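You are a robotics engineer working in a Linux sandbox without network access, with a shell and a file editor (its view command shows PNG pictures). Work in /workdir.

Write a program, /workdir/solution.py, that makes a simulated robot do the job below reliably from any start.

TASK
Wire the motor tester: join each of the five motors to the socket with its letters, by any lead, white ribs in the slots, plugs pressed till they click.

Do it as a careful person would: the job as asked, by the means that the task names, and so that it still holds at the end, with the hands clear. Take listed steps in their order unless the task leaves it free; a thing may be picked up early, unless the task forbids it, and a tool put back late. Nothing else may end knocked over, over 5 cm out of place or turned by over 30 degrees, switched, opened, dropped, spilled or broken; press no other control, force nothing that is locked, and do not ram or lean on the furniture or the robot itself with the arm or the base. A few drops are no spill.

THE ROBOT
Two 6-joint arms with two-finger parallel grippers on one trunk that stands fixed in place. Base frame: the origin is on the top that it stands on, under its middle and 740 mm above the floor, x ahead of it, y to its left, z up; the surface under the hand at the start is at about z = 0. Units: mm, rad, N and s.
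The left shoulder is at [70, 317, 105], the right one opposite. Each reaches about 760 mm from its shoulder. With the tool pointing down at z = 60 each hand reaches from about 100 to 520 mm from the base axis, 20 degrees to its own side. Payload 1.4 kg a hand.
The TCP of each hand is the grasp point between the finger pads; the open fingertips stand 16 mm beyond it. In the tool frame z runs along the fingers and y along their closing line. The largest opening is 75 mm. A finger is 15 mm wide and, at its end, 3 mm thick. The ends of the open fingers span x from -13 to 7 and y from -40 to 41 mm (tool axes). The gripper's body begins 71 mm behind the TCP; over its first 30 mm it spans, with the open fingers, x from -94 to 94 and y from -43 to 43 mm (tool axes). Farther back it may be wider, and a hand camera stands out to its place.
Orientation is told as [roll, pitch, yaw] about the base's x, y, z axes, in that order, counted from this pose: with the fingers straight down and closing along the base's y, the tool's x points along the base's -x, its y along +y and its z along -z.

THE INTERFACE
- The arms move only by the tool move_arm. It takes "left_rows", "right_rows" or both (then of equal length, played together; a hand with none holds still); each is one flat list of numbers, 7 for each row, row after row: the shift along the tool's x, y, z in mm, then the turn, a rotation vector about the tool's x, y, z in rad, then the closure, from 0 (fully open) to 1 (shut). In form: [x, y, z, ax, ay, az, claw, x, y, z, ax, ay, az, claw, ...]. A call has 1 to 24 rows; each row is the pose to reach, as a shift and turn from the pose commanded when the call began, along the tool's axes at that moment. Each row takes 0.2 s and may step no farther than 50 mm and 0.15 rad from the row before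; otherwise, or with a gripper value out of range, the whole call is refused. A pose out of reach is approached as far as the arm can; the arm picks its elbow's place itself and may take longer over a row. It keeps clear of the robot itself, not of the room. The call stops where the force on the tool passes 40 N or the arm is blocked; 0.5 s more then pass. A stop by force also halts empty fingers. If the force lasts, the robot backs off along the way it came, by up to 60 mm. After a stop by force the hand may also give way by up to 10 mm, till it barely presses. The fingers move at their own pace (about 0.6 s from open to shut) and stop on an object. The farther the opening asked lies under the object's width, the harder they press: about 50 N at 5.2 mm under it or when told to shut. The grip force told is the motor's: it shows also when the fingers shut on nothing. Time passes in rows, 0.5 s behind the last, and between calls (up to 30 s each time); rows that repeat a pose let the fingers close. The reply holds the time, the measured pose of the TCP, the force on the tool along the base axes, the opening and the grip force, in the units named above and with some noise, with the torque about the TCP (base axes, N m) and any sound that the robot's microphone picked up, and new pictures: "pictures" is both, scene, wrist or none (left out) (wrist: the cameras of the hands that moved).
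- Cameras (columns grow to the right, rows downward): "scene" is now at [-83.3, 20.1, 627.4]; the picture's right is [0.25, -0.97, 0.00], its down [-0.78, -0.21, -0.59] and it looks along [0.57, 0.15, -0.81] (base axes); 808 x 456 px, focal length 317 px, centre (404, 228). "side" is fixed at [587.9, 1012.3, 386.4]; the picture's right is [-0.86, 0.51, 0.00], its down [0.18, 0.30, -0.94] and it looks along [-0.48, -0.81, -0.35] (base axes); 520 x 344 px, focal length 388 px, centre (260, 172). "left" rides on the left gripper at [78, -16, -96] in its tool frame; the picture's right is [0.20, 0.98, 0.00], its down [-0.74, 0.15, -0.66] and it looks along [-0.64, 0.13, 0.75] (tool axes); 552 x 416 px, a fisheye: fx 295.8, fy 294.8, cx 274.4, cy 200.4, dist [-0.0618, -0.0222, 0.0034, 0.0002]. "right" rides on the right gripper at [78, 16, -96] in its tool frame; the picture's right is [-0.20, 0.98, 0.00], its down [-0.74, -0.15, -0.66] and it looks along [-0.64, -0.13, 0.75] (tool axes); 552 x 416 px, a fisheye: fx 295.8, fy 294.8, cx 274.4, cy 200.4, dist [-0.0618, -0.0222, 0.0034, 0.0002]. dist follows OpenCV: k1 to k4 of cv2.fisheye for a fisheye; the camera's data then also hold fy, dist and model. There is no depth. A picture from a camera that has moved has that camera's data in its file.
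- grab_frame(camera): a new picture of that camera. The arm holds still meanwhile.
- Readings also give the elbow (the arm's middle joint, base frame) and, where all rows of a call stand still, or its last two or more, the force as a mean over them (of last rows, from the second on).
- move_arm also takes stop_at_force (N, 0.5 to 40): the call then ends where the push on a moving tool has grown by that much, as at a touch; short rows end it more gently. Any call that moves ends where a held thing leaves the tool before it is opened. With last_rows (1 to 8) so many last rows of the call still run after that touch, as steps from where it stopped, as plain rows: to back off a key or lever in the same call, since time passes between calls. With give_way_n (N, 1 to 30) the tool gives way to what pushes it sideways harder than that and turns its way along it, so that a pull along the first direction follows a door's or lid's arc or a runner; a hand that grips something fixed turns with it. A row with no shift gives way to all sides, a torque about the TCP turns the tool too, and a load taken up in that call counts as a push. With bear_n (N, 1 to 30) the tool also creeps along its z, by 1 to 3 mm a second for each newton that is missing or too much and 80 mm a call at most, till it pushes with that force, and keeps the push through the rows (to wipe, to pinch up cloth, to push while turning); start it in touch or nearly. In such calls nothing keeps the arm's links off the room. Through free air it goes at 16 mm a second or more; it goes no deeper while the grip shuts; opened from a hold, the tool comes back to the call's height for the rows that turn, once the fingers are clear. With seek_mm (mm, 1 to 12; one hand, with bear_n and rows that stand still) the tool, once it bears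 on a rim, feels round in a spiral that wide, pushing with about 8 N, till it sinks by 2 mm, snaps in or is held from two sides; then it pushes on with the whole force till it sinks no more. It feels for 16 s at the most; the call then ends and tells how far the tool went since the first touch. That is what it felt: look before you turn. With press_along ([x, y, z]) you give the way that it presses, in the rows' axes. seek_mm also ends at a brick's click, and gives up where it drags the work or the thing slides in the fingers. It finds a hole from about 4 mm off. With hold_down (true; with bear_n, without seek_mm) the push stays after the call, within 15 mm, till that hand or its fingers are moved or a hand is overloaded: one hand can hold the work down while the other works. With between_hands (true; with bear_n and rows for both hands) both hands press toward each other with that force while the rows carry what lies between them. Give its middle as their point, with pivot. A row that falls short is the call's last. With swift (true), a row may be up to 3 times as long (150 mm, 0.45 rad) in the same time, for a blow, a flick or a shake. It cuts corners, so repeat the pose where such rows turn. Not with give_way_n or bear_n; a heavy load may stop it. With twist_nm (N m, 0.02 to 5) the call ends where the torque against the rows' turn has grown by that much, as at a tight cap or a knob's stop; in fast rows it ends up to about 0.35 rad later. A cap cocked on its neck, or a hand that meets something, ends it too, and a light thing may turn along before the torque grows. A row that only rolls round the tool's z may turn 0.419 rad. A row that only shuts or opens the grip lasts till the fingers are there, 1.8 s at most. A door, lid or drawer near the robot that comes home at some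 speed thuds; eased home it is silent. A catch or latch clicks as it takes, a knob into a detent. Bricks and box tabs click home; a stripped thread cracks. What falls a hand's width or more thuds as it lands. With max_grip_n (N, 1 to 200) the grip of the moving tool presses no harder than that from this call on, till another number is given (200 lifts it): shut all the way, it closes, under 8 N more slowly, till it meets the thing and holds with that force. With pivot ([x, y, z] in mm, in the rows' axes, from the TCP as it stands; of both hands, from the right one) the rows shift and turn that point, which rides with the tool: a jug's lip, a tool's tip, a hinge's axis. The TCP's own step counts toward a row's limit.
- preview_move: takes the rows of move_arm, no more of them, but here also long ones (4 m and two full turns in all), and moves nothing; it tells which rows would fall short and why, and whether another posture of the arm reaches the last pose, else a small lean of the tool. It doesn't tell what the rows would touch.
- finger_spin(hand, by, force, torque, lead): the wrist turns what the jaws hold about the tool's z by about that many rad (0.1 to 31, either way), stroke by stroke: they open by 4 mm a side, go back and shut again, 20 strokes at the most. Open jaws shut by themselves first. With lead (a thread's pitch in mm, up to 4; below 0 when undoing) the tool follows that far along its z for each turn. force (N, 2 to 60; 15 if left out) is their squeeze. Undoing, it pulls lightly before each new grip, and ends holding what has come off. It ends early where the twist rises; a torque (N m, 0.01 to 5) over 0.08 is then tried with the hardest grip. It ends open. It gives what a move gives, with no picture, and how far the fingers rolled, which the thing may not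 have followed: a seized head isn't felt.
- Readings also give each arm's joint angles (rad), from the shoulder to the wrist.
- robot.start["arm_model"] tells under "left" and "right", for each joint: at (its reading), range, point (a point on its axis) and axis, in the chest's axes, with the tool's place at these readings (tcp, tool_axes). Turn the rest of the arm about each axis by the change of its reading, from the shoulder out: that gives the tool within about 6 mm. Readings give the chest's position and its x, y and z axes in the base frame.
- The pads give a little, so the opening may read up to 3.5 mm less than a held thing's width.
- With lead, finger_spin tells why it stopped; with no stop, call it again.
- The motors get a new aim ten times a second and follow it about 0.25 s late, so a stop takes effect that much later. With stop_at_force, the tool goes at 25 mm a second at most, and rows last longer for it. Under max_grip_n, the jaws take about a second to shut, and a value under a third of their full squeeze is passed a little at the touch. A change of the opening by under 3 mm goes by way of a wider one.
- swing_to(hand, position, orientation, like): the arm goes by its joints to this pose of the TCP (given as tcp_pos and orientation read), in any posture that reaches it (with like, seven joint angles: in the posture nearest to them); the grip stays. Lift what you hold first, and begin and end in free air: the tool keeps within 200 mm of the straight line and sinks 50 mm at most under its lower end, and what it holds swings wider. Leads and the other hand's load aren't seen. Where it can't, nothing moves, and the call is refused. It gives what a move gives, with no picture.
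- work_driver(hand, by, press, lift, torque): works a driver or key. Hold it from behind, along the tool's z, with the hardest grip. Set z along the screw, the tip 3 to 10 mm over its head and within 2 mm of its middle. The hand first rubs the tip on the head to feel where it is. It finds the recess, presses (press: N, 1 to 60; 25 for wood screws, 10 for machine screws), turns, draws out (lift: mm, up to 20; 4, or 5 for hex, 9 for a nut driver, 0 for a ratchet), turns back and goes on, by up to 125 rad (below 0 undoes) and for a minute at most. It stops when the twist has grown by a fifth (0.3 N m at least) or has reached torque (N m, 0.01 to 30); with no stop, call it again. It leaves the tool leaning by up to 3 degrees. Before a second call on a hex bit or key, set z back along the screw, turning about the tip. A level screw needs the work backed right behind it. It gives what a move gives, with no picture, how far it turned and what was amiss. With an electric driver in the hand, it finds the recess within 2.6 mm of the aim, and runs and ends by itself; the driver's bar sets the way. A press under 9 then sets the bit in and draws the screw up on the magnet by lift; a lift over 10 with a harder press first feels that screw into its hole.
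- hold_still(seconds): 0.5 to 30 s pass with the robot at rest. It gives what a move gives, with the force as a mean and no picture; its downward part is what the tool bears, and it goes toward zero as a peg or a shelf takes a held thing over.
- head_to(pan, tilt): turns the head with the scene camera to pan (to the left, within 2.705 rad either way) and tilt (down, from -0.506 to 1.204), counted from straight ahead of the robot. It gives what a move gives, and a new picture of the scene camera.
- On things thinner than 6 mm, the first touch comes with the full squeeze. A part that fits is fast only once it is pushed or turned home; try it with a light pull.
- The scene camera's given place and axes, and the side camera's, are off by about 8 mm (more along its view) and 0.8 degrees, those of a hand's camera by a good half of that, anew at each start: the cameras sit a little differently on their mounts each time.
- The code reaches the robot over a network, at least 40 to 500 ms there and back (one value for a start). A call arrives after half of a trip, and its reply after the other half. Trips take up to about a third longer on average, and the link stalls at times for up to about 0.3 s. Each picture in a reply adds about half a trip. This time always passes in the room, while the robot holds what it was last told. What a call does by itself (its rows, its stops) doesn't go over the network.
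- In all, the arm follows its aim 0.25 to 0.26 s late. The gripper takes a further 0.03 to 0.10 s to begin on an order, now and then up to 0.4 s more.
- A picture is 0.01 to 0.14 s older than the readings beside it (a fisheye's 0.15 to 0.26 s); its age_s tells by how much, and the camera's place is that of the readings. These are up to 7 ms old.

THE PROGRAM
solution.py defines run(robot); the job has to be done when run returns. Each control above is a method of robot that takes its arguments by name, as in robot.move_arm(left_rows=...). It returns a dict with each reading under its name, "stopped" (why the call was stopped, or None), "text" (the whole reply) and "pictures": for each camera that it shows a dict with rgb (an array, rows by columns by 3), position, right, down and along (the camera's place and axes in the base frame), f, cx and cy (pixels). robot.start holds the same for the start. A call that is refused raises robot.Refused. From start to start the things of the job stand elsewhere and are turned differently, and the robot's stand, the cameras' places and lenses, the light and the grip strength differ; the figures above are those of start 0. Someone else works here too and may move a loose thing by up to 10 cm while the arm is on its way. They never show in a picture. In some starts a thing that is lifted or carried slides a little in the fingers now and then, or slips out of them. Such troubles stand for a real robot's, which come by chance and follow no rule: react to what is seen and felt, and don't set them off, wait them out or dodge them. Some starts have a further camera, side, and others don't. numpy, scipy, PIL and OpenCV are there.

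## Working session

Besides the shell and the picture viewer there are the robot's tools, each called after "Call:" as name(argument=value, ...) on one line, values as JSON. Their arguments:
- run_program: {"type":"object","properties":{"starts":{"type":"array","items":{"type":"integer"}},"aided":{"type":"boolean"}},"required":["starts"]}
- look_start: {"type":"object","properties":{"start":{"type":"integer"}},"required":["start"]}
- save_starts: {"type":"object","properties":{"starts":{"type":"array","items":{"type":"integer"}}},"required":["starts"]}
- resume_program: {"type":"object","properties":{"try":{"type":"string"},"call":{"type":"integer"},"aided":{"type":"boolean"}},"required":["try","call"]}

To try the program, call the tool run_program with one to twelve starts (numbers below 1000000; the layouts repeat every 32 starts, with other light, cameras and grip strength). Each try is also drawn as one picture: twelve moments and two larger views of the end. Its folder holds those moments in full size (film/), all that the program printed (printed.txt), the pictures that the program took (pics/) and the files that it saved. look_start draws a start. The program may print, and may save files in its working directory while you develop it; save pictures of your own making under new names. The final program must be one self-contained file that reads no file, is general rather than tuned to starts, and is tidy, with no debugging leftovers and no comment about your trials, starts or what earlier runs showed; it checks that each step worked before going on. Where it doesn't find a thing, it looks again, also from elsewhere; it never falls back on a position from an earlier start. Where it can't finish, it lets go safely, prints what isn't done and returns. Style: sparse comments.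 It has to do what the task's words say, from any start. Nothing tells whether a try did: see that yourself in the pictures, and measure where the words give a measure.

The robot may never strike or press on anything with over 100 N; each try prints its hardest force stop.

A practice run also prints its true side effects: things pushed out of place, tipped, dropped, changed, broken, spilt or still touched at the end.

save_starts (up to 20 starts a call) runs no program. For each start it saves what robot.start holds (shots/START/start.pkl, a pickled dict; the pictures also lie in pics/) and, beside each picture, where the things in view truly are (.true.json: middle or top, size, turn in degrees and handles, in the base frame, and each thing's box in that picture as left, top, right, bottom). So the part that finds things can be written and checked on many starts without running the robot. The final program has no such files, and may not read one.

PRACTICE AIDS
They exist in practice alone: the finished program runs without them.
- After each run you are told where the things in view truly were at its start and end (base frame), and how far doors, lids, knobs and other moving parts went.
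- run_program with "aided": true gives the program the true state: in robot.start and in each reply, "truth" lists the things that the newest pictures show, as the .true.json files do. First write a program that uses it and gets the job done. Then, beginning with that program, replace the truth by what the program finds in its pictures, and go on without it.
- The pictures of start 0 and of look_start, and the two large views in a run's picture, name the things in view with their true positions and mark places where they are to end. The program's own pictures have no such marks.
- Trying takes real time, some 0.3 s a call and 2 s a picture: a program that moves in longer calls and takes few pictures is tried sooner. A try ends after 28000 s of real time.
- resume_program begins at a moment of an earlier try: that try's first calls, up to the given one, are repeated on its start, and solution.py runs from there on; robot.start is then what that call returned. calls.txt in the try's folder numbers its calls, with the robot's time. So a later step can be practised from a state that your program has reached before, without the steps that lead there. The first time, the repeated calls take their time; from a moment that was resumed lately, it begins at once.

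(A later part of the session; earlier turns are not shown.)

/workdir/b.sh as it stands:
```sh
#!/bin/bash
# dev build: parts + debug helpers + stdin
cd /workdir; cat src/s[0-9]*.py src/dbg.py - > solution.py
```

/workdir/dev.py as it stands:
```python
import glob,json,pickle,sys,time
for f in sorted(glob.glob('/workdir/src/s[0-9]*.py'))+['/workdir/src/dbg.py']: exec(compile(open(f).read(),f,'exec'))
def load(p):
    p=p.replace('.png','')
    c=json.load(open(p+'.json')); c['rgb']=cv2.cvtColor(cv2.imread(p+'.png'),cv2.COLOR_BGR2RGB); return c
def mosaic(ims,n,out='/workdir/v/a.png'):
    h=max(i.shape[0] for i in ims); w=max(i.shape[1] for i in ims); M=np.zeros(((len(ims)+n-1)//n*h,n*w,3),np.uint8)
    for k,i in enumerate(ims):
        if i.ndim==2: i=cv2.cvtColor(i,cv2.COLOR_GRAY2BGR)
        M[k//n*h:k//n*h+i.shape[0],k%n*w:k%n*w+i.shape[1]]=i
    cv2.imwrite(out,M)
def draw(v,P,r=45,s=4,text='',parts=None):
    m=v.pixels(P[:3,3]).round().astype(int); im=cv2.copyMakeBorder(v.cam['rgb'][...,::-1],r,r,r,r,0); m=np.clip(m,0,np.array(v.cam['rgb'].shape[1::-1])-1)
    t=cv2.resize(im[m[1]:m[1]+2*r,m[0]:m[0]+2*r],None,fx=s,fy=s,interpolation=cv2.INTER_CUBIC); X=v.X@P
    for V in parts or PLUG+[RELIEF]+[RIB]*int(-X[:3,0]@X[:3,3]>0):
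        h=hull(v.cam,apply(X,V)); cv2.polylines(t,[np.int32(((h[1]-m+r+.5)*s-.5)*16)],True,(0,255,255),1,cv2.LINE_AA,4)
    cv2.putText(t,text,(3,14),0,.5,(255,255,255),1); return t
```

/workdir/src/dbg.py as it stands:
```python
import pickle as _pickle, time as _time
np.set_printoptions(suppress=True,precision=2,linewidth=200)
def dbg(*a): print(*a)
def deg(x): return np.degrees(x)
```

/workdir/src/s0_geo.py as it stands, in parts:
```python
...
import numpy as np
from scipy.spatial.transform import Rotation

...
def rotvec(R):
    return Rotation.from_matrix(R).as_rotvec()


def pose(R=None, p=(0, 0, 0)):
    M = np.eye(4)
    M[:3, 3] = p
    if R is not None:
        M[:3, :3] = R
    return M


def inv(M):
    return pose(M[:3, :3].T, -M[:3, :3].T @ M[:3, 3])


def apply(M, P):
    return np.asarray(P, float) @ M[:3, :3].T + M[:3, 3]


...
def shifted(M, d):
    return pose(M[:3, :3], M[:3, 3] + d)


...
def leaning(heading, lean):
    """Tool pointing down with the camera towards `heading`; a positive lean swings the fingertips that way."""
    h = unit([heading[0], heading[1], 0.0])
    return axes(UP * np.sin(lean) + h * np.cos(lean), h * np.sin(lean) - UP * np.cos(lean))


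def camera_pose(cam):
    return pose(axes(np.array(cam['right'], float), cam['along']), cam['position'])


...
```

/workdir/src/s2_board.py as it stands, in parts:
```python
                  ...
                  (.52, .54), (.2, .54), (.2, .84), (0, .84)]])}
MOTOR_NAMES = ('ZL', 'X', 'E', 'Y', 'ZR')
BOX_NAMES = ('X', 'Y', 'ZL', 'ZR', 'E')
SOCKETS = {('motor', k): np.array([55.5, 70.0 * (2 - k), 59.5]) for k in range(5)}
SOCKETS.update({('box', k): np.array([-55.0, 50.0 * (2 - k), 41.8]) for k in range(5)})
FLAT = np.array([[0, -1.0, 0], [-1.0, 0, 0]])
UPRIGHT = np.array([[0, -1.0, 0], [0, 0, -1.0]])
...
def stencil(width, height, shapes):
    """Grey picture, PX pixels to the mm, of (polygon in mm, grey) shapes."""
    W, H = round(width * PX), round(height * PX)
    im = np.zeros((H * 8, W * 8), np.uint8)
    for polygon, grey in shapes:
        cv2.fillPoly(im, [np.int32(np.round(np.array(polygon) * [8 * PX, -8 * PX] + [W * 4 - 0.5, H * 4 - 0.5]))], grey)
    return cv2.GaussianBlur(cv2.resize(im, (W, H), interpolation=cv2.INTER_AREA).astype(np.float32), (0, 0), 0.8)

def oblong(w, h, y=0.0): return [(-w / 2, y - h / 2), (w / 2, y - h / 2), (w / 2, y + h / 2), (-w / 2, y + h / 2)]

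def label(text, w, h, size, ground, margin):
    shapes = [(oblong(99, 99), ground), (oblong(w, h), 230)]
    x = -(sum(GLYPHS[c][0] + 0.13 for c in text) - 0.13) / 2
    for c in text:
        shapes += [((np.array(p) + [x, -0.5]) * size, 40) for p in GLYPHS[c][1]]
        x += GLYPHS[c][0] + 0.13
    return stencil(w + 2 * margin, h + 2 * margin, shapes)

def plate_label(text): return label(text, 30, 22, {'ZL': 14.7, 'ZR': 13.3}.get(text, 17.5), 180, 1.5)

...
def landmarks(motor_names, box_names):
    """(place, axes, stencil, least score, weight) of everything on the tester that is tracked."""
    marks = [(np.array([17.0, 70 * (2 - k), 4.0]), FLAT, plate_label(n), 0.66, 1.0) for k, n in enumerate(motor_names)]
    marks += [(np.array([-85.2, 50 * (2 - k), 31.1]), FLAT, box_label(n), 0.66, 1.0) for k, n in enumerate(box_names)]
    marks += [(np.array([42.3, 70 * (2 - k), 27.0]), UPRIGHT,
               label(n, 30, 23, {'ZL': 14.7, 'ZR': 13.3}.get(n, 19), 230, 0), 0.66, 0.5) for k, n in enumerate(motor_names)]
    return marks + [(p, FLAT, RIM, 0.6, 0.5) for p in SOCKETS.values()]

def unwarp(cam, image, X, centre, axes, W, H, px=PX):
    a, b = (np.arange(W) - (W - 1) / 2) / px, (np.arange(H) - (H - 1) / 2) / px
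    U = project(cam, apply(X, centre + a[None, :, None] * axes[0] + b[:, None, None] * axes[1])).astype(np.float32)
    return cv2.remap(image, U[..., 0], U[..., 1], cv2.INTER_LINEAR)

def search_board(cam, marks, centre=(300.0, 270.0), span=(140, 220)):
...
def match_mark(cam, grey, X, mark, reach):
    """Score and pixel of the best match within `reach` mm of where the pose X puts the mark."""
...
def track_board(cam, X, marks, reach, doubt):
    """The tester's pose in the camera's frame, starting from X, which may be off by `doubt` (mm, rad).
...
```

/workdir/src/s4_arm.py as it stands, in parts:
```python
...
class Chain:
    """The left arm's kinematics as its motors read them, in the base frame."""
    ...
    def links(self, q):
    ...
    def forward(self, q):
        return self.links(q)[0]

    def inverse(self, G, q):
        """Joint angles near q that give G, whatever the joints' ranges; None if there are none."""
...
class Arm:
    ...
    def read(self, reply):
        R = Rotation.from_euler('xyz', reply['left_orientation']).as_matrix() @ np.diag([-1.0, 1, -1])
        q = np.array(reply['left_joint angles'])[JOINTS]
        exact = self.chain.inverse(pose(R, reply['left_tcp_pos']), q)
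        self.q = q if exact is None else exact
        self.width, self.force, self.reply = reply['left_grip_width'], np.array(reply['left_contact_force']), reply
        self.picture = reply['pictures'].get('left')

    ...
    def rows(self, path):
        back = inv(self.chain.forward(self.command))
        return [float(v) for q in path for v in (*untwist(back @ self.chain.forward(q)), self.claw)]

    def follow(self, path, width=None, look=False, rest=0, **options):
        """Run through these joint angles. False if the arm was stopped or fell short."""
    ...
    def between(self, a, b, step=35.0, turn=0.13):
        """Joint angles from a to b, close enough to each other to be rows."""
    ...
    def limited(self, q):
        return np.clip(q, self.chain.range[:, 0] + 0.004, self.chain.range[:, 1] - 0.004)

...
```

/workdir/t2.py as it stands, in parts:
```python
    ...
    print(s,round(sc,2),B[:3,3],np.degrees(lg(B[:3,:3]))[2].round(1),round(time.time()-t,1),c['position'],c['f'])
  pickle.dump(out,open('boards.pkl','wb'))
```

```bash
cd /workdir
python - <<'EOF'
from dev import *
a=cv2.imread('runs/017_start0/pics/042_scene.png'); b=cv2.imread('runs/017_start0/pics/041_side.png')
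mosaic([cv2.resize(a[:,150:600],None,fx=2,fy=2,interpolation=cv2.INTER_CUBIC),cv2.resize(b,None,fx=2,fy=2,interpolation=cv2.INTER_CUBIC)],2)
EOF
```

```text
(no output)
```

View /workdir/v/a.png

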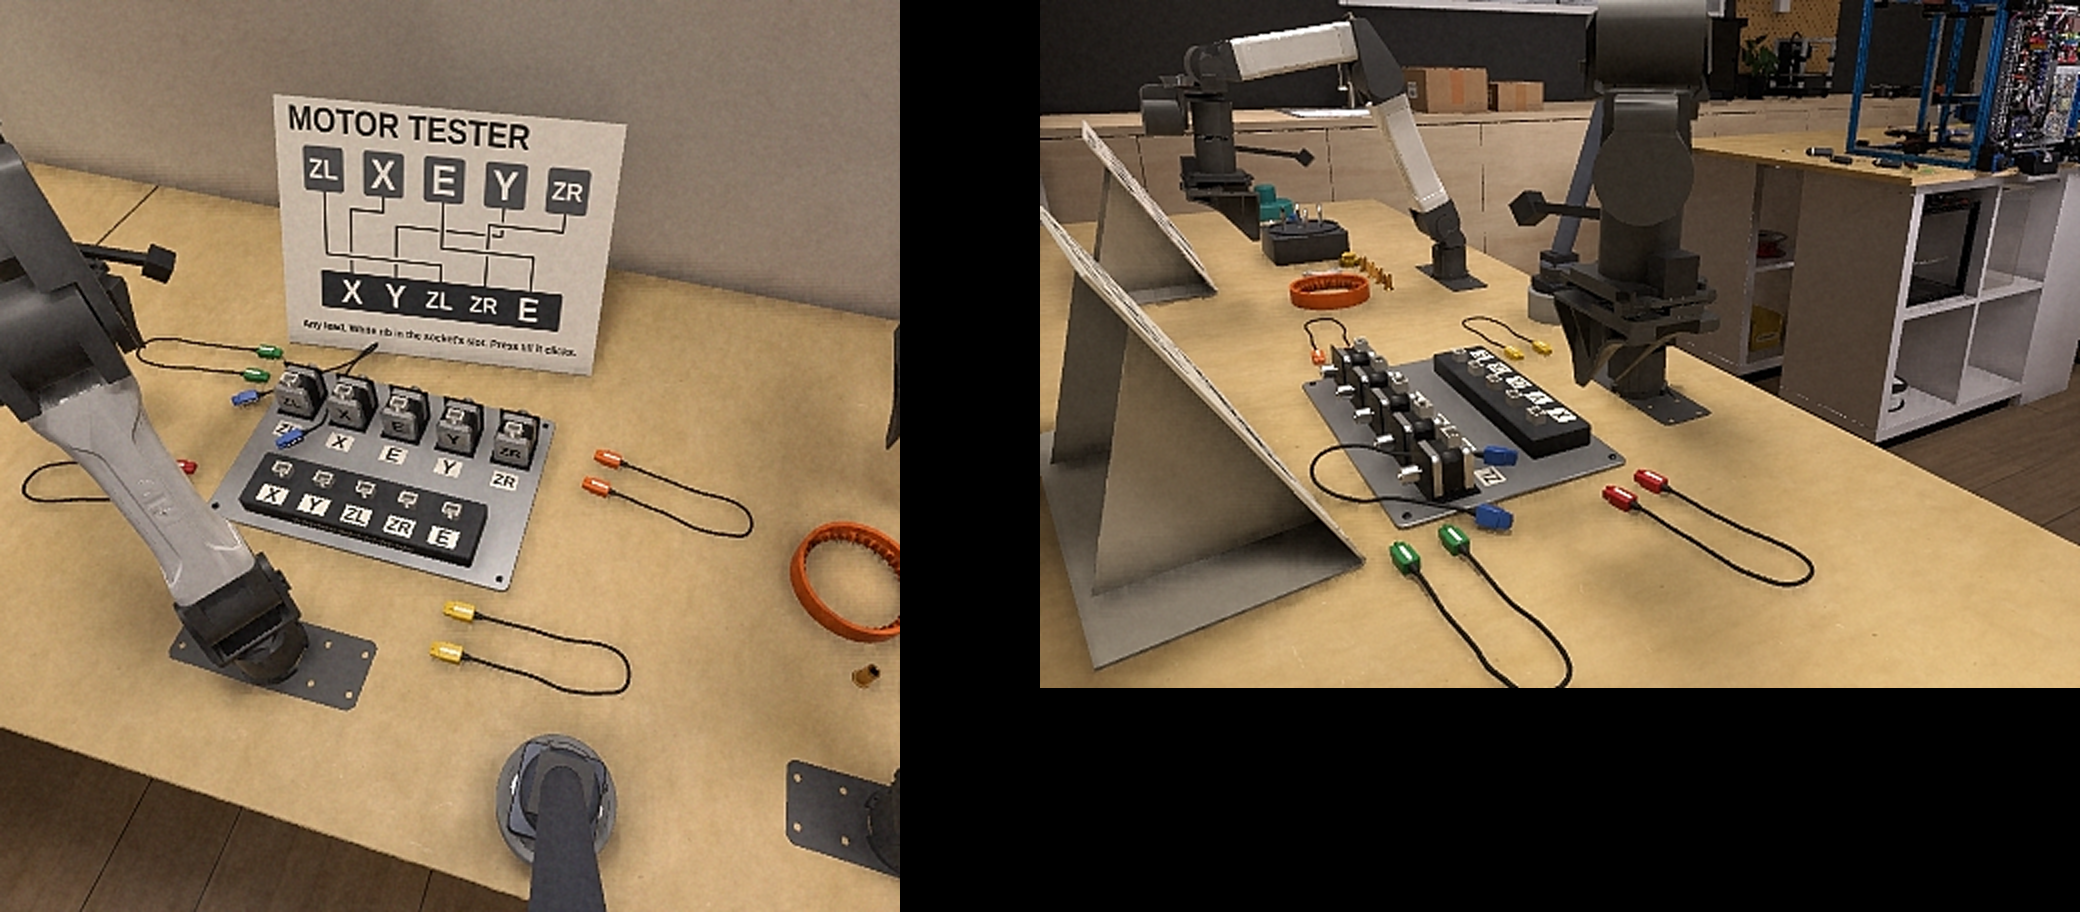

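```bash
cd /workdir; cat > t7.py <<'EOF'
from dev import *
sc=load('runs/017_start0/pics/042_scene'); sd=load('runs/017_start0/pics/041_side')
MARKS=landmarks(MOTOR_NAMES,BOX_NAMES)
B=pose(p=[297.7,269.6,0])
def cam(c):
    r=track_board(c,inv(camera_pose(c))@B,MARKS,20,(10,.015)); print(None if r is None else r[2])
    return inv(r[0]) if r else inv(B)@camera_pose(c)
C1,C2=cam(sc),cam(sd)
def onz(c,C,u,z=0): d=C[:3,:3]@ray(c,u); return C[:3,3]+d*(z-C[2,3])/d[2]
def ony(c,C,u,y): d=C[:3,:3]@ray(c,u); return C[:3,3]+d*(y-C[1,3])/d[1]
s=lambda x,y:np.array([x/2+150,y/2]); t=lambda x,y:np.array([(x-1040)/2,y/2])
bl,br=onz(sc,C1,s(290,340)),onz(sc,C1,s(592,375)); print(bl,br,onz(sd,C2,t(1365,562)))
print(ony(sc,C1,s(274,95),bl[1]),ony(sc,C1,s(627,125),br[1]),ony(sd,C2,t(1042,215),bl[1]))
print('mast foot',[onz(sc,C1,s(*u),30)+B[:3,3] for u in [(497,800),(616,800),(557,735)]])
print('base plate',[onz(sc,C1,s(*u),2)+B[:3,3] for u in [(170,660),(355,710),(378,642)]])
bs=pickle.load(open('boards.pkl','rb')); ims=[]
for k in range(32):
    c=load(f'shots/{k}/pics/000_scene'); Bk=bs[k] if not isinstance(bs[k],tuple) else bs[k][-1]
    X=inv(camera_pose(c))@Bk
    ims.append(unwarp(c,c['rgb'][...,::-1].copy(),X,np.array([0,0,0.]),FLAT,460,280,0.5))
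    for p in [(180,185),(180,-185)]: cv2.circle(ims[-1],(int(230-p[1]/2),int(140-p[0]/2)),3,(0,0,255),-1)
    cv2.putText(ims[-1],str(k),(3,14),0,.5,(0,0,255),1)
mosaic(ims[:16],4)
EOF
python t7.py
```

```text
24
9
[160.68 206.68   0.  ] [ 210.12 -209.66    0.  ] [160.6  213.25   0.  ]
[286.15 206.68 269.87] [  90.69 -209.66  399.18] [329.45 206.68 289.95]
mast foot [array([-11.96,  46.14,  30.  ]), array([ 14.57, -51.8 ,  30.  ]), array([51.74,  8.07, 30.  ])]
base plate [array([ 24.05, 394.18,   2.  ]), array([ 28.31, 198.5 ,   2.  ]), array([ 95.32, 201.63,   2.  ])]
```

View /workdir/v/a.png

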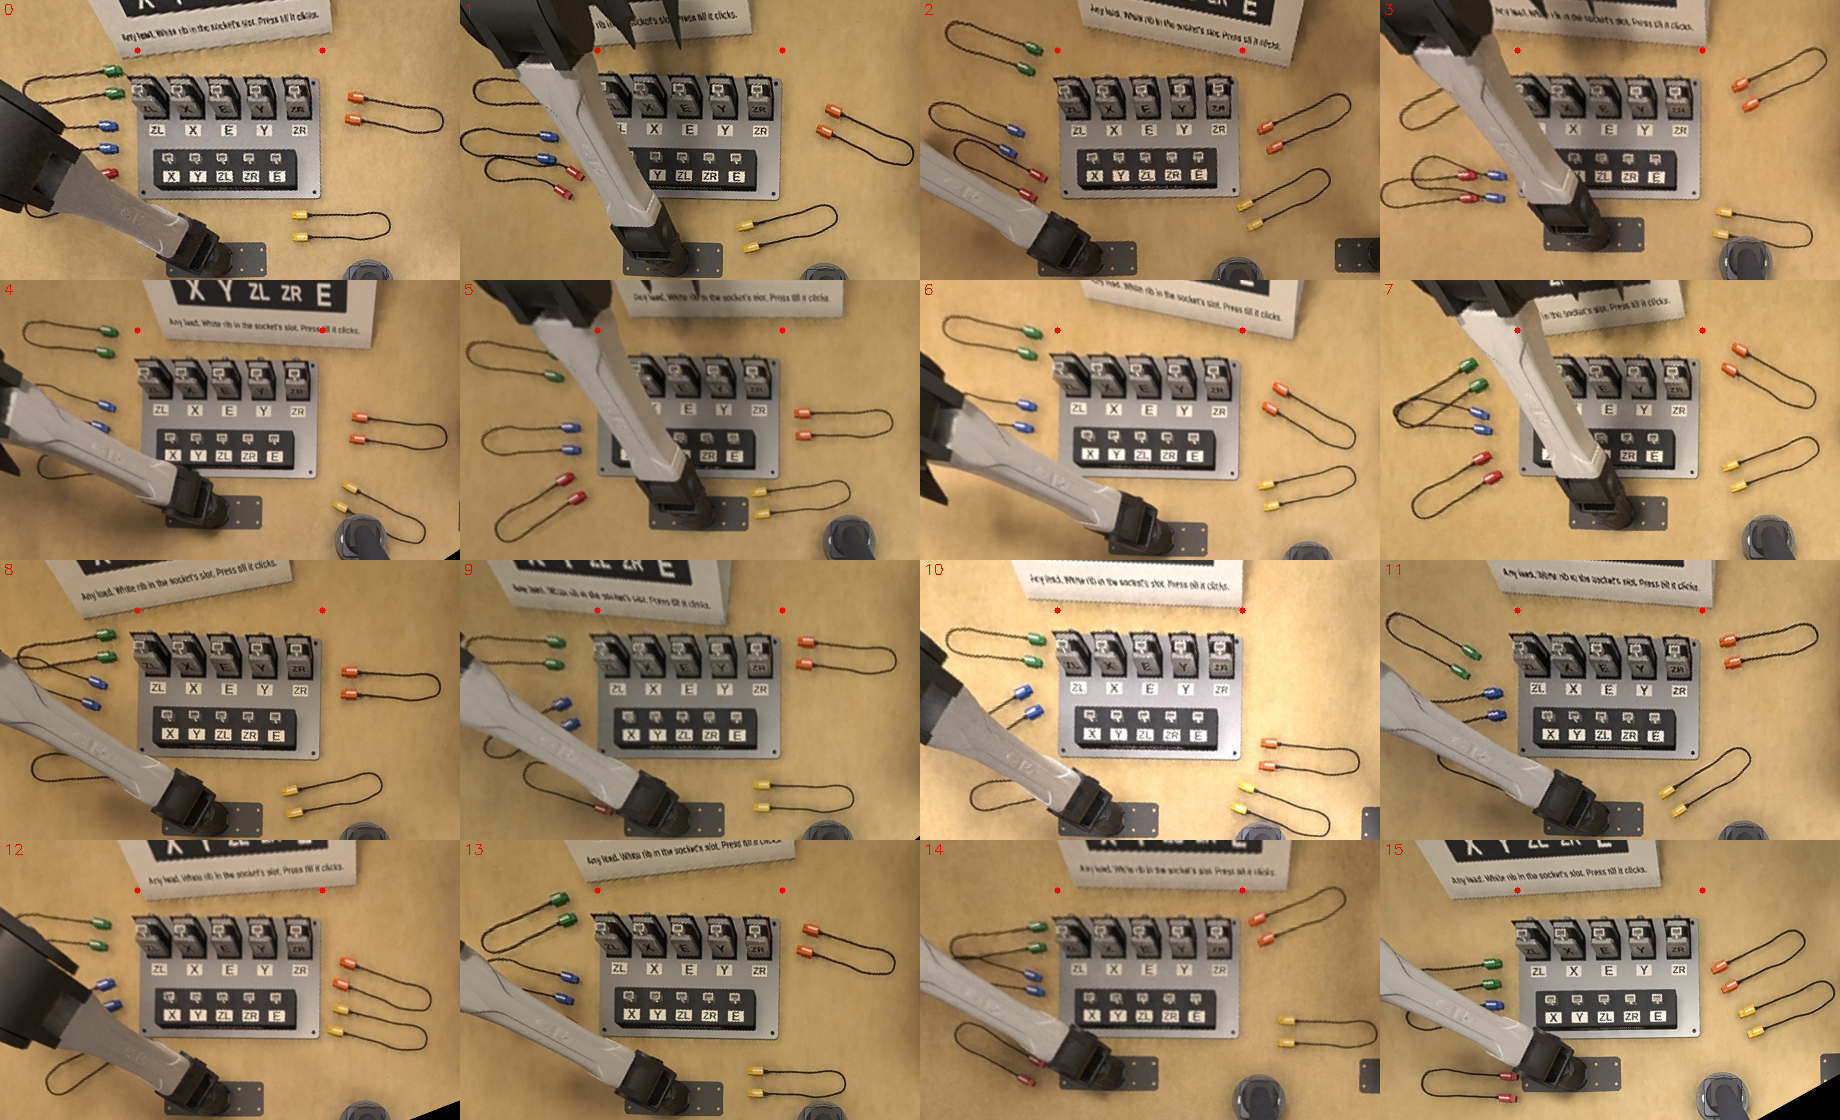

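```bash
cd /workdir
./b.sh <<'EOF'
def run(robot):
    robot.start['pictures']={'left':dict(right=[1,0,0],along=[0,0,1],position=[0,0,0])}
    arm=Arm(robot,np.eye(4)); s=robot.start
    arm.read(robot.swing_to(hand='left',position=s['left_tcp_pos'],orientation=s['left_orientation'])); arm.claw=1
    G=arm.chain.forward(arm.command); log=[]
    def to(d,r=(0,0,0)):
        q=arm.chain.inverse(shifted(G@pose(rot(r)),d),arm.q); ok=arm.follow(arm.between(arm.command,q,5,.05),rest=3)
        log.append((arm.command,arm.q,arm.reply['left_mean force'],arm.reply['left_torque'])); print(d,(arm.chain.forward(arm.q)-G)[:3,3],arm.reply['left_mean force'],arm.reply.get('heard'),arm.reply['stopped'])
    to([-1.5,0,-1])
    for z in (-10,-20,-30): to([-1.5,0,z])
    for d in [(20,0,-25),(-20,0,-25),(0,20,-25),(0,-20,-25),(0,0,-20)]: to(d)
    for r in [(0,0,.1),(0,0,-.1),(0,.1,0),(0,-.1,0),(.1,0,0),(-.1,0,0)]: to((0,0,-20),r)
    for z in range(-10,50,6): to([0,0,z])
    _pickle.dump(log,open('k.pkl','wb'))
EOF
```

```text
(no output)
```

Call:
resume_program(try="018_start0", call=18)

```text
start 0: the program ran to its end; ended at 95 s after 26 calls; force stops 0; side effects: rig blue lead a is still touched; rig blue lead is still touched; picture: runs/021_start0/film.png
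truly, at the start (base frame, mm): red-plugged lead middle [182.0, 601.0, 3.0]; red lead plug middle [186.0, 494.0, 6.0], turned 14.0 degrees; red lead plug middle [229.0, 504.0, 6.0], turned 14.0 degrees; blue-plugged lead middle [299.0, 609.0, 3.0]; blue lead plug middle [278.0, 503.0, 6.0], turned 0.0 degrees; blue lead plug middle [322.0, 503.0, 6.0], turned 0.0 degrees; green-plugged lead middle [399.0, 597.0, 3.0]; green lead plug middle [386.0, 489.0, 6.0], turned 5.0 degrees; green lead plug middle [430.0, 493.0, 6.0], turned 5.0 degrees; yellow-plugged lead middle [126.0, 26.0, 3.0]; yellow lead plug middle [103.0, 132.0, 6.0], turned -179.0 degrees; yellow lead plug middle [147.0, 132.0, 6.0], turned -179.0 degrees; orange-plugged lead middle [343.0, -84.0, 3.0]; orange lead plug middle [336.0, 24.0, 6.0], turned 172.0 degrees; orange lead plug middle [380.0, 18.0, 6.0], turned 172.0 degrees; ring gear middle [290.0, -265.0, 14.0], turned -90.0 degrees
truly, at the end (base frame, mm): red-plugged lead middle [182.0, 601.0, 3.0]; red lead plug middle [186.0, 494.0, 6.0], turned 14.0 degrees; red lead plug middle [229.0, 504.0, 6.0], turned 14.0 degrees; blue-plugged lead middle [332.0, 386.0, 123.0]; blue lead plug middle [242.0, 371.0, 98.0], turned -90.0 degrees; blue lead plug middle [351.0, 465.0, 16.0], turned -77.0 degrees; green-plugged lead middle [399.0, 597.0, 3.0]; green lead plug middle [386.0, 489.0, 6.0], turned 5.0 degrees; green lead plug middle [430.0, 493.0, 6.0], turned 5.0 degrees; yellow-plugged lead middle [126.0, 26.0, 3.0]; yellow lead plug middle [103.0, 132.0, 6.0], turned -179.0 degrees; yellow lead plug middle [147.0, 132.0, 6.0], turned -179.0 degrees; orange-plugged lead middle [343.0, -84.0, 3.0]; orange lead plug middle [336.0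, 24.0, 6.0], turned 172.0 degrees; orange lead plug middle [380.0, 18.0, 6.0], turned 172.0 degrees; ring gear middle [290.0, -265.0, 14.0], turned -90.0 degrees
[-1.5, 0, -1] [-0.3 -0.2 -0.1] [1.42, 0.27, 0.95] None None
[-1.5, 0, -10] [-0.   0.9 -3.9] [2.53, 0.73, 5.93] None None
[-1.5, 0, -20] [ 0.1  0.8 -9.3] [2.98, 0.97, 9.51] snap None
[-1.5, 0, -30] [ -0.4   1.1 -10.4] [2.96, 0.49, 17.22] None None
(20, 0, -25) [ 3.   0.7 -9.3] [-3.94, 0.32, 11.26] None None
(-20, 0, -25) [ -3.6   1.  -11. ] [4.45, -1.12, 14.78] None None
(0, 20, -25) [-1.4  4.9 -9.7] [-0.36, -5.31, 12.8] None None
(0, -20, -25) [  0.6  -3.1 -10.3] [1.51, 5.68, 12.29] None None
(0, 0, -20) [-0.5  0.6 -9.9] [-1.37, -1.56, 7.53] None None
(0, 0, -20) [ -0.1   0.5 -10. ] [-0.38, 0.18, 8.12] None None
(0, 0, -20) [-0.4  1.  -9.9] [-0.5, -0.86, 9.03] None None
(0, 0, -20) [ 2.7  0.7 -8.8] [-1.46, -0.24, 9.68] None None
(0, 0, -20) [ -3.1   0.9 -10.7] [1.97, -0.21, 9.05] None None
(0, 0, -20) [-0.3  3.  -9.7] [-1.24, -1.11, 8.92] None None
(0, 0, -20) [-0.4 -1.2 -9.9] [1.63, 0.62, 9.15] None None
[0, 0, -10] [-0.9  0.5 -9.4] [-2.63, -1.63, -0.67] None None
[0, 0, -4] [-1.3  0.4 -9.1] [-2.8, -1.22, -4.56] None None
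[0, 0, 2] [-1.2  0.5 -8.3] [-4.5, -1.83, -9.55] None None
[0, 0, 8] [-0.8  0.6  3.9] [-0.25, -0.94, -2.36] pop None
[0, 0, 14] [-1.7 -0.1 11.2] [-0.63, -0.69, -2.33] None None
[0, 0, 20] [-1.1  0.2 16.6] [-0.9, -0.73, -2.05] None None
[0, 0, 26] [-1.2  0.6 22.5] [-0.59, -0.36, -1.95] None None
[0, 0, 32] [-1.3  0.6 28.4] [-0.41, -0.8, -2.27] None None
[0, 0, 38] [-1.   0.6 34.6] [-0.65, -0.25, -2.21] None None
[0, 0, 44] [-0.4  0.9 40.7] [-0.8, -0.61, -2.16] None None
```

```bash
cd /workdir; cat runs/021*/printed.txt; python - <<'EOF'
from dev import *
log=pickle.load(open(glob.glob('runs/021*/k.pkl')[0],'rb')); st=pickle.load(open('shots/0/start.pkl','rb')); ch=Chain(st)
D,T=[],[]
for c,q,F,M in log:
    G,A,P=ch.links(q); t=np.cross(A,G[:3,3]-P)@np.array(F)/1000+A@np.array(M); D.append(q-c); T.append(t)
D,T=np.array(D),np.array(T)
for j in range(6):
    a=np.polyfit(D[:,j],T[:,j],1); print(j,a,np.std(T[:,j]-np.polyval(a,D[:,j])),np.ptp(T[:,j]))
print(ch.range)
EOF
```

```text
[-1.5, 0, -1] [-0.3 -0.2 -0.1] [1.42, 0.27, 0.95] None None
[-1.5, 0, -10] [-0.   0.9 -3.9] [2.53, 0.73, 5.93] None None
[-1.5, 0, -20] [ 0.1  0.8 -9.3] [2.98, 0.97, 9.51] snap None
[-1.5, 0, -30] [ -0.4   1.1 -10.4] [2.96, 0.49, 17.22] None None
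(20, 0, -25) [ 3.   0.7 -9.3] [-3.94, 0.32, 11.26] None None
(-20, 0, -25) [ -3.6   1.  -11. ] [4.45, -1.12, 14.78] None None
(0, 20, -25) [-1.4  4.9 -9.7] [-0.36, -5.31, 12.8] None None
(0, -20, -25) [  0.6  -3.1 -10.3] [1.51, 5.68, 12.29] None None
(0, 0, -20) [-0.5  0.6 -9.9] [-1.37, -1.56, 7.53] None None
(0, 0, -20) [ -0.1   0.5 -10. ] [-0.38, 0.18, 8.12] None None
(0, 0, -20) [-0.4  1.  -9.9] [-0.5, -0.86, 9.03] None None
(0, 0, -20) [ 2.7  0.7 -8.8] [-1.46, -0.24, 9.68] None None
(0, 0, -20) [ -3.1   0.9 -10.7] [1.97, -0.21, 9.05] None None
(0, 0, -20) [-0.3  3.  -9.7] [-1.24, -1.11, 8.92] None None
(0, 0, -20) [-0.4 -1.2 -9.9] [1.63, 0.62, 9.15] None None
[0, 0, -10] [-0.9  0.5 -9.4] [-2.63, -1.63, -0.67] None None
[0, 0, -4] [-1.3  0.4 -9.1] [-2.8, -1.22, -4.56] None None
[0, 0, 2] [-1.2  0.5 -8.3] [-4.5, -1.83, -9.55] None None
[0, 0, 8] [-0.8  0.6  3.9] [-0.25, -0.94, -2.36] pop None
[0, 0, 14] [-1.7 -0.1 11.2] [-0.63, -0.69, -2.33] None None
[0, 0, 20] [-1.1  0.2 16.6] [-0.9, -0.73, -2.05] None None
[0, 0, 26] [-1.2  0.6 22.5] [-0.59, -0.36, -1.95] None None
[0, 0, 32] [-1.3  0.6 28.4] [-0.41, -0.8, -2.27] None None
[0, 0, 38] [-1.   0.6 34.6] [-0.65, -0.25, -2.21] None None
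[0, 0, 44] [-0.4  0.9 40.7] [-0.8, -0.61, -2.16] None None
0 [48.47 -0.04] 0.1555722210715466 1.9103296307742417
1 [64.72 -0.28] 0.5710143012413543 4.980419317963161
2 [80.09  0.14] 0.24618935888627513 7.347061760980738
3 [7.02 0.13] 0.4056478185867427 1.8118527814002627
4 [11.62 -0.08] 0.13736178105769745 1.7889060044171567
5 [7.26 0.02] 0.05033467650370454 0.482308758185091
[[-2.58  3.02]
 [-1.54  2.06]
 [ 0.03  3.05]
 [-1.54  1.54]
 [ 0.03  3.11]
 [-2.06  2.06]]
```

```bash
cd /workdir
./b.sh <<'EOF'
def run(robot):
    arm=Arm(robot,np.eye(4)); ch=arm.chain; o=ch.points[0]; log=[]; rng=np.random.default_rng(0); shown=0
    G=pose(leaning([-1,0],0),[o[0]+280,o[1],110]); q=ch.inverse(G,arm.q); arm.follow(arm.between(arm.command,q),width=28)
    for it in range(220):
        z=rng.choice([18,40,60,85,120,160]); h=rng.uniform(-115,115)*rng.choice([.3,1]); al=rng.uniform(-25,25); sd=rng.uniform(-10,10)*rng.integers(2)
        R=leaning([-np.cos(rad(h)),np.sin(rad(h))],rad(al))@rot([rad(sd),0,0]); qs=[]
        for r in np.arange(250,69,-8.):
            q=ch.inverse(pose(R,[o[0]+r,o[1],z]),qs[-1] if qs else arm.command)
            if q is None or (np.abs(arm.limited(q)-q)>1e-6).any():
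                if qs: break
                continue
            qs.append(q)
        if len(qs)<3: continue
        t=robot.preview_move(left_rows=arm.rows(qs))['text']; log.append((z,h,al,sd,qs,t))
        if 'short' in t and shown<2: print(t[:400]); shown+=1
    _pickle.dump(log,open('self.pkl','wb')); print(len(log))
EOF
```

```text
(no output)
```

Call:
run_program(starts=[0], aided=true)

```text
start 0: the program ran to its end; ended at 46 s after 202 calls; force stops 0; side effects: none; picture: runs/022_start0/film.png
truly, at the start (base frame, mm): red-plugged lead middle [182.0, 601.0, 3.0]; red lead plug middle [186.0, 494.0, 6.0], turned 14.0 degrees; red lead plug middle [229.0, 504.0, 6.0], turned 14.0 degrees; blue-plugged lead middle [299.0, 609.0, 3.0]; blue lead plug middle [278.0, 503.0, 6.0], turned 0.0 degrees; blue lead plug middle [322.0, 503.0, 6.0], turned 0.0 degrees; green-plugged lead middle [399.0, 597.0, 3.0]; green lead plug middle [386.0, 489.0, 6.0], turned 5.0 degrees; green lead plug middle [430.0, 493.0, 6.0], turned 5.0 degrees; yellow-plugged lead middle [126.0, 26.0, 3.0]; yellow lead plug middle [103.0, 132.0, 6.0], turned -179.0 degrees; yellow lead plug middle [147.0, 132.0, 6.0], turned -179.0 degrees; orange-plugged lead middle [343.0, -84.0, 3.0]; orange lead plug middle [336.0, 24.0, 6.0], turned 172.0 degrees; orange lead plug middle [380.0, 18.0, 6.0], turned 172.0 degrees; ring gear middle [290.0, -265.0, 14.0], turned -90.0 degrees
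truly, at the end (base frame, mm): red-plugged lead middle [182.0, 601.0, 3.0]; red lead plug middle [186.0, 494.0, 6.0], turned 14.0 degrees; red lead plug middle [229.0, 504.0, 6.0], turned 14.0 degrees; blue-plugged lead middle [299.0, 609.0, 3.0]; blue lead plug middle [278.0, 503.0, 6.0], turned 0.0 degrees; blue lead plug middle [322.0, 503.0, 6.0], turned 0.0 degrees; green-plugged lead middle [399.0, 597.0, 3.0]; green lead plug middle [386.0, 489.0, 6.0], turned 5.0 degrees; green lead plug middle [430.0, 493.0, 6.0], turned 5.0 degrees; yellow-plugged lead middle [126.0, 26.0, 3.0]; yellow lead plug middle [103.0, 132.0, 6.0], turned -179.0 degrees; yellow lead plug middle [147.0, 132.0, 6.0], turned -179.0 degrees; orange-plugged lead middle [343.0, -84.0, 3.0]; orange lead plug middle [336.0, 24.0, 6.0], turned 172.0 degrees; orange lead plug middle [380.0, 18.0, 6.0], turned 172.0 degrees; ring gear middle [290.0, -265.0, 14.0], turned -90.0 degrees
left hand would fall short: row 21 (row 21: the arm would meet the robot's body; short by 8.0 mm and 0.0 rad; no clear posture reaches the last pose from here; it does with the tool turned by [0.122, 0.209, -0.105] rad about the base axes)
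left hand would fall short: row 19, 20, 21, 22, 23 (row 19: the arm would meet the robot's body; short by 7.0 mm and 0.0 rad; no clear posture reaches the last pose from here; it does with the tool turned by [-0.297, 0.401, 0.157] rad about the base axes)
201
```

```bash
cd /workdir; cat > t8.py <<'EOF'
from dev import *
import re
log=pickle.load(open(glob.glob('runs/022*/self.pkl')[0],'rb')); st=pickle.load(open('shots/0/start.pkl','rb')); ch=Chain(st); o=ch.points[0]
print(ch.points, ch.links(log[0][4][0])[2])
def seg(p,a,b): t=np.clip((p-a)@(b-a)/((b-a)@(b-a)),0,1); return norm(p-a-t*(b-a))
rows=[]
for z,h,al,sd,qs,t in log:
    m=re.search(r'short: row (\d+)',t); k=int(m.group(1))-1 if m else None
    q=qs[k] if m else qs[-1]; G,A,P=ch.links(q); cam=apply(G,[78,-16,-96])
    rows.append((bool(m),z,h,al,G[0,3]-o[0],seg(cam,P[1]*[1,1,0],P[1]),seg(cam,P[1],P[2]),seg(apply(G,[0,0,-40]),P[1]*[1,1,0],P[1]),q[1],q[2],q[3],cam[2],"body" in t))
R=np.array(rows,float); print(R[:,0].sum())
np.set_printoptions(precision=1)
a=R[R[:,0]==1]; print(a[np.argsort(np.minimum(a[:,5],a[:,6]))][:,1:])
b=R[R[:,0]==0]; print(b[np.argsort(np.minimum(b[:,5],b[:,6]))][:12,1:])
EOF
python t8.py
```

```text
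[[ 60.  300.   64.1]
 [ 70.4 317.1 105. ]
 [ 74.6 324.  368.9]
 [205.4 539.6 365.4]
 [226.2 574.  291.8]
 [205.5 540.7 256.1]] [[ 60.   300.    64.1 ]
 [ 79.94 298.32 105.  ]
 [ 30.55 302.4  364.33]
 [279.01 281.78 402.42]
 [333.72 277.31 339.02]
 [303.61 291.56 297.77]]
160.0
[[  85.    21.6    5.1 ...    1.3  187.6    1. ]
 [ 120.    20.5  -13.7 ...    1.4  193.9    1. ]
 [  60.    26.9   21.7 ...    1.3  177.2    1. ]
 ...
 [  85.   -95.1   -3.7 ...    1.4  175.1    1. ]
 [  85.   113.9   -2.  ...    1.5  179.3    1. ]
 [  40.  -103.   -15.1 ...    1.3  112.4    1. ]]
[[120.   19.7  11.6  82.  125.2  50.4  88.5  -0.4   2.2   1.5 229.9   0. ]
 [120.   28.4  15.1  90.  126.   51.9  94.4  -0.3   2.2   1.5 230.2   0. ]
 [ 40.  -23.8  21.   74.   70.8  52.8  68.5  -0.2   2.5   1.2 156.2   0. ]
 [120.   13.2  16.1  90.  128.1  54.3  96.3  -0.3   2.2   1.5 231.6   0. ]
 [ 40.  -32.3  13.6  74.   69.3  54.5  62.8  -0.3   2.5   1.2 151.7   0. ]
 [120.  -14.2 -11.1  74.  107.5  62.7  71.8  -0.8   2.3   1.5 198.2   0. ]
 [160.    2.3 -13.7  82.  135.5  63.  107.5  -0.8   2.1   1.5 234.8   0. ]
 [120.   19.8  18.8 106.  137.2  63.6 111.7  -0.2   2.1   1.5 236.    0. ]
 [120.   28.3 -22.8  74.   94.5  67.6  68.1  -0.9   2.3   1.5 179.3   0. ]
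 [160.   -3.1 -12.1  90.  136.6  69.2 112.5  -0.7   2.1   1.5 237.5   0. ]
 [160.   11.8  -6.4 106.  141.7  71.2 125.1  -0.6   2.1   1.5 246.6   0. ]
 [120.  -24.3  11.5  82.  132.7  71.6  88.3  -0.4   2.2   1.5 229.7   0. ]]
```

```bash
cd /workdir; cat > t8.py <<'EOF'
from dev import *
import re
from scipy.optimize import minimize
log=pickle.load(open(glob.glob('runs/022*/self.pkl')[0],'rb')); st=pickle.load(open('shots/0/start.pkl','rb')); ch=Chain(st); o=ch.points[0]
def seg(p,a,b): t=np.clip((p-a)@(b-a)/((b-a)@(b-a)),0,1); return norm(p-a-t[:,None]*(b-a),axis=1)
D=[]
for z,h,al,sd,qs,t in log:
    m=re.search(r'short: row (\d+)',t); k=int(m.group(1))-1 if m else len(qs)
    for i in range(max(0,k-4),min(k+1,len(qs))): D.append((i==k,)+ch.links(qs[i])[::2]+((z,h,al),))
Y=np.array([d[0] for d in D])
def feats(G,P):
    pts=apply(G,[[78,-16,-96],[0,0,0],[0,40,-85],[0,-40,-85]])
    return np.r_[seg(pts,P[0]*[1,1,0],P[0]),norm(pts-P[1],axis=1),seg(pts,P[1],P[2])]
F=np.array([feats(d[1],d[2]) for d in D])
for j in range(12): print(j,np.percentile(F[~Y,j],[0,1,3]).round(),end='; ')
th=np.percentile(F[~Y],0.5,axis=0); M=(F-th).min(1); print('\nfail margins',np.percentile(M[Y],[0,25,50,75,90,95,100]).round())
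print(np.bincount((F-th).argmin(1)[Y],minlength=12))
for d,f,m in zip(D,F,M):
    if d[0] and m>12: print(np.round(d[3]),round(d[1][0,3]-60),f.round())
EOF
python t8.py | head -50
```

```text
0 [70. 88. 93.]; 1 [74. 85. 92.]; 2 [ 80.  93. 101.]; 3 [ 74.  91. 103.]; 4 [55. 59. 65.]; 5 [56. 64. 72.]; 6 [51. 58. 65.]; 7 [47. 56. 68.]; 8 [47. 50. 52.]; 9 [56. 64. 72.]; 10 [51. 58. 65.]; 11 [47. 56. 65.]; 
fail margins [-18.  -4.   1.   5.  10.  10.  18.]
[ 7 13  4  2 42 26  8  5 40  0  6  7]
[60. 31. -0.] 138 [113. 138. 181. 145.  71. 127. 148. 109.  63. 127. 148. 109.]
[ 85. 114.  -2.] 98 [186. 100. 176. 130. 155.  82. 139.  89. 154.  82. 139.  83.]
[40. 33. 14.] 130 [114. 130. 178. 142.  72. 129. 150. 112.  61. 129. 150. 112.]
[60. 34.  6.] 138 [116. 138. 182. 145.  73. 127. 150. 110.  61. 127. 150. 110.]
[ 40. 101. -25.] 106 [161. 106. 163. 100. 141. 108. 135.  67. 141. 108. 135.  67.]
```

```bash
cd /workdir
python - <<'EOF'
import re
s=open('src/s2_board.py').read()
a=s.index("MOTOR_NAMES ="); b=s.index("SOCKETS = ")
s=s[:a]+"NAMES = ('X', 'Y', 'ZL', 'ZR', 'E')\n"+s[b:]
a=s.index("def plate_label"); b=s.index("def unwarp")
s=s[:a]+'''def label_mark(row, k, name):
    """(place, axes, stencil, least score, weight) of a label; without a name, a blend of all that it may bear."""
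    x, pitch, z, plane, (w, h), size, ground, margin = LABELS[row]
    pictures = [label(n, w, h, {'ZL': 14.7, 'ZR': 13.3}.get(n, size), ground, margin) for n in ([name] if name else NAMES)]
    return np.array([x, pitch * (2 - k), z]), plane, np.mean(pictures, 0), 0.66 if name else 0.55, 1.0 if plane is FLAT else 0.5


def landmarks(names):
    """Everything on the tester that is tracked; `names` holds the letters that are known, by socket."""
    marks = [label_mark(row, k, names.get((row, k))) for row in ('motor', 'box') for k in range(5)]
    marks += [label_mark('face', k, names['motor', k]) for k in range(5) if names]
    rim = stencil(21, 16, [(oblong(99, 99), 70), (oblong(18.6, 13.6), 220), (oblong(14, 9.4), 130), (oblong(4, 3, -5.4), 140)])
    return marks + [(p, FLAT, rim, 0.6, 0.5) for p in SOCKETS.values()]


'''+s[b:]
s=s.replace("PX = 2\n","""LABELS = {'motor': (17.0, 70, 4.0, FLAT, (30, 22), 17.5, 180, 1.5), 'box': (-85.2, 50, 31.1, FLAT, (30.4, 20.2), 16.1, 60, 2.5),
          'face': (42.3, 70, 27.0, UPRIGHT, (30, 23), 19.0, 230, 0)}
PX = 2
""")
s+='''
def read_names(views):
    """The letters at each socket, from (picture, the tester's pose in it) pairs; None unless all are plain to see."""
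    names = {}
    greys = [(cam, cv2.cvtColor(cam['rgb'], cv2.COLOR_RGB2GRAY).astype(np.float32), X) for cam, X in views]
    for row in ('motor', 'box'):
        scores = np.array([[max(match_mark(*view, label_mark(row, k, name), 3)[0] for view in greys) for name in NAMES] for k in range(5)])
        order = linear_sum_assignment(scores, maximize=True)[1]
        dbg('names', row, [NAMES[j] for j in order], scores[range(5), order], np.sort(scores)[:, -2])
        if np.sort(scores[range(5), order])[1] < 0.75:
            return None
        names.update({(row, k): NAMES[j] for k, j in enumerate(order)})
    return names

'''
open('src/s2_board.py','w').write(s)
s=open('src/s0_geo.py').read().replace("from scipy.spatial","from scipy.optimize import linear_sum_assignment\nfrom scipy.spatial"); open('src/s0_geo.py','w').write(s)
EOF
cat > t9.py <<'EOF'
from dev import *
M=landmarks({}); bs=pickle.load(open('boards.pkl','rb'))
for k in range(32):
    c=load(f'shots/{k}/pics/000_scene'); Bk=bs[k] if not isinstance(bs[k],tuple) else bs[k][-1]
    sc,B=search_board(c,M); print(k,round(sc,2),(B-Bk)[:2,3].round(),round(deg(rotvec(B[:3,:3])[2])),end=' | ')
print()
for r in sorted(glob.glob('runs/009*'))+['runs/018_start0']:
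    k=int(r.split('start')[1]); Bk=bs[k] if not isinstance(bs[k],tuple) else bs[k][-1]; V=[]
    for f in sorted(glob.glob(r+'/pics/*left.png'))[1:6]:
        c=load(f); o=track_board(c,inv(camera_pose(c))@Bk,M,30,(15,.07)); print(o and o[2],end=' ')
        if o: V.append((c,o[0]))
    read_names(V)
EOF
python t9.py
```

```text
0 1.84 [-2.  0.] 0 | 1 1.32 [-0. -2.] 0 | 2 1.98 [-0. -0.] 0 | 3 1.14 [ 0. -1.] 0 | 4 1.9 [-0. -1.] 0 | 5 0.89 [-1.  1.] 2 | 6 2.25 [-1. -2.] 0 | 7 0.86 [ 1. -1.] 0 | 8 1.84 [0. 0.] 0 | 9 1.86 [ 0. -2.] 0 | 10 2.19 [ 1. -2.] 0 | 11 1.9 [-2. -2.] 0 | 12 2.2 [-0. -2.] 0 | 13 1.82 [ 0. -2.] 0 | 14 2.37 [ 1. -1.] 0 | 15 2.02 [-1. -1.] 0 | 16 1.75 [-0. -0.] 0 | 17 1.99 [0. 2.] 0 | 18 1.61 [-2.  2.] 2 | 19 1.58 [ 0. -0.] 0 | 20 1.71 [ 2. -0.] 0 | 21 1.15 [-0.  2.] 0 | 22 1.99 [-0. -0.] 2 | 23 1.55 [ 0. -0.] 0 | 24 2.21 [-0. -2.] 0 | 25 1.36 [ 0. -0.] 0 | 26 1.85 [-1. -0.] 0 | 27 1.78 [-2.  0.] 0 | 28 1.83 [ 1. -2.] 0 | 29 2.03 [-0.  0.] 0 | 30 1.22 [ 1. -2.] 0 | 31 2.04 [ 0. -2.] 0 | 
17 14 18 15 14 names motor ['ZL', 'X', 'E', 'Y', 'ZR'] [0.9  0.92 0.98 0.98 0.95] [0.66 0.66 0.46 0.67 0.58]
names box ['X', 'Y', 'ZL', 'ZR', 'E'] [0.98 0.99 0.98 0.98 0.99] [0.89 0.87 0.79 0.75 0.75]
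8 13 16 15 5 names motor ['ZL', 'X', 'E', 'Y', 'ZR'] [0.86 0.9  0.95 0.97 0.94] [0.53 0.69 0.45 0.65 0.6 ]
names box ['X', 'Y', 'ZL', 'ZR', 'E'] [0.98 0.99 0.97 0.98 0.99] [0.98 0.96 0.96 0.98 0.73]
17 15 18 14 13 names motor ['ZL', 'X', 'E', 'Y', 'ZR'] [0.89 0.93 0.98 0.97 0.96] [0.64 0.66 0.47 0.68 0.58]
names box ['X', 'Y', 'ZL', 'ZR', 'E'] [0.98 0.99 0.98 0.98 0.99] [0.89 0.87 0.78 0.75 0.75]
16 14 15 8 None names motor ['ZL', 'X', 'E', 'Y', 'ZR'] [0.89 0.91 0.97 0.98 0.94] [0.57 0.62 0.47 0.66 0.57]
names box ['X', 'Y', 'ZL', 'ZR', 'E'] [0.98 0.99 0.99 0.99 0.99] [0.87 0.86 0.78 0.75 0.74]
17 13 14 15 14 names motor ['ZL', 'X', 'E', 'Y', 'ZR'] [0.88 0.93 0.97 0.94 0.93] [0.62 0.66 0.47 0.65 0.58]
names box ['X', 'Y', 'ZL', 'ZR', 'E'] [0.97 0.98 0.97 0.97 0.98] [0.88 0.86 0.78 0.76 0.79]
17 16 18 16 15 names motor ['ZL', 'X', 'E', 'Y', 'ZR'] [0.89 0.93 0.97 0.98 0.96] [0.62 0.63 0.45 0.66 0.58]
names box ['X', 'Y', 'ZL', 'ZR', 'E'] [0.97 0.99 0.98 0.98 0.98] [0.85 0.85 0.77 0.74 0.72]
11 12 4 13 None names motor ['ZL', 'X', 'E', 'Y', 'ZR'] [0.98 0.95 0.98 0.98 0.97] [0.67 0.65 0.46 0.67 0.6 ]
names box ['X', 'Y', 'ZL', 'ZR', 'E'] [0.97 0.   0.   0.   0.  ] [0.85 0.   0.   0.   0.  ]
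```

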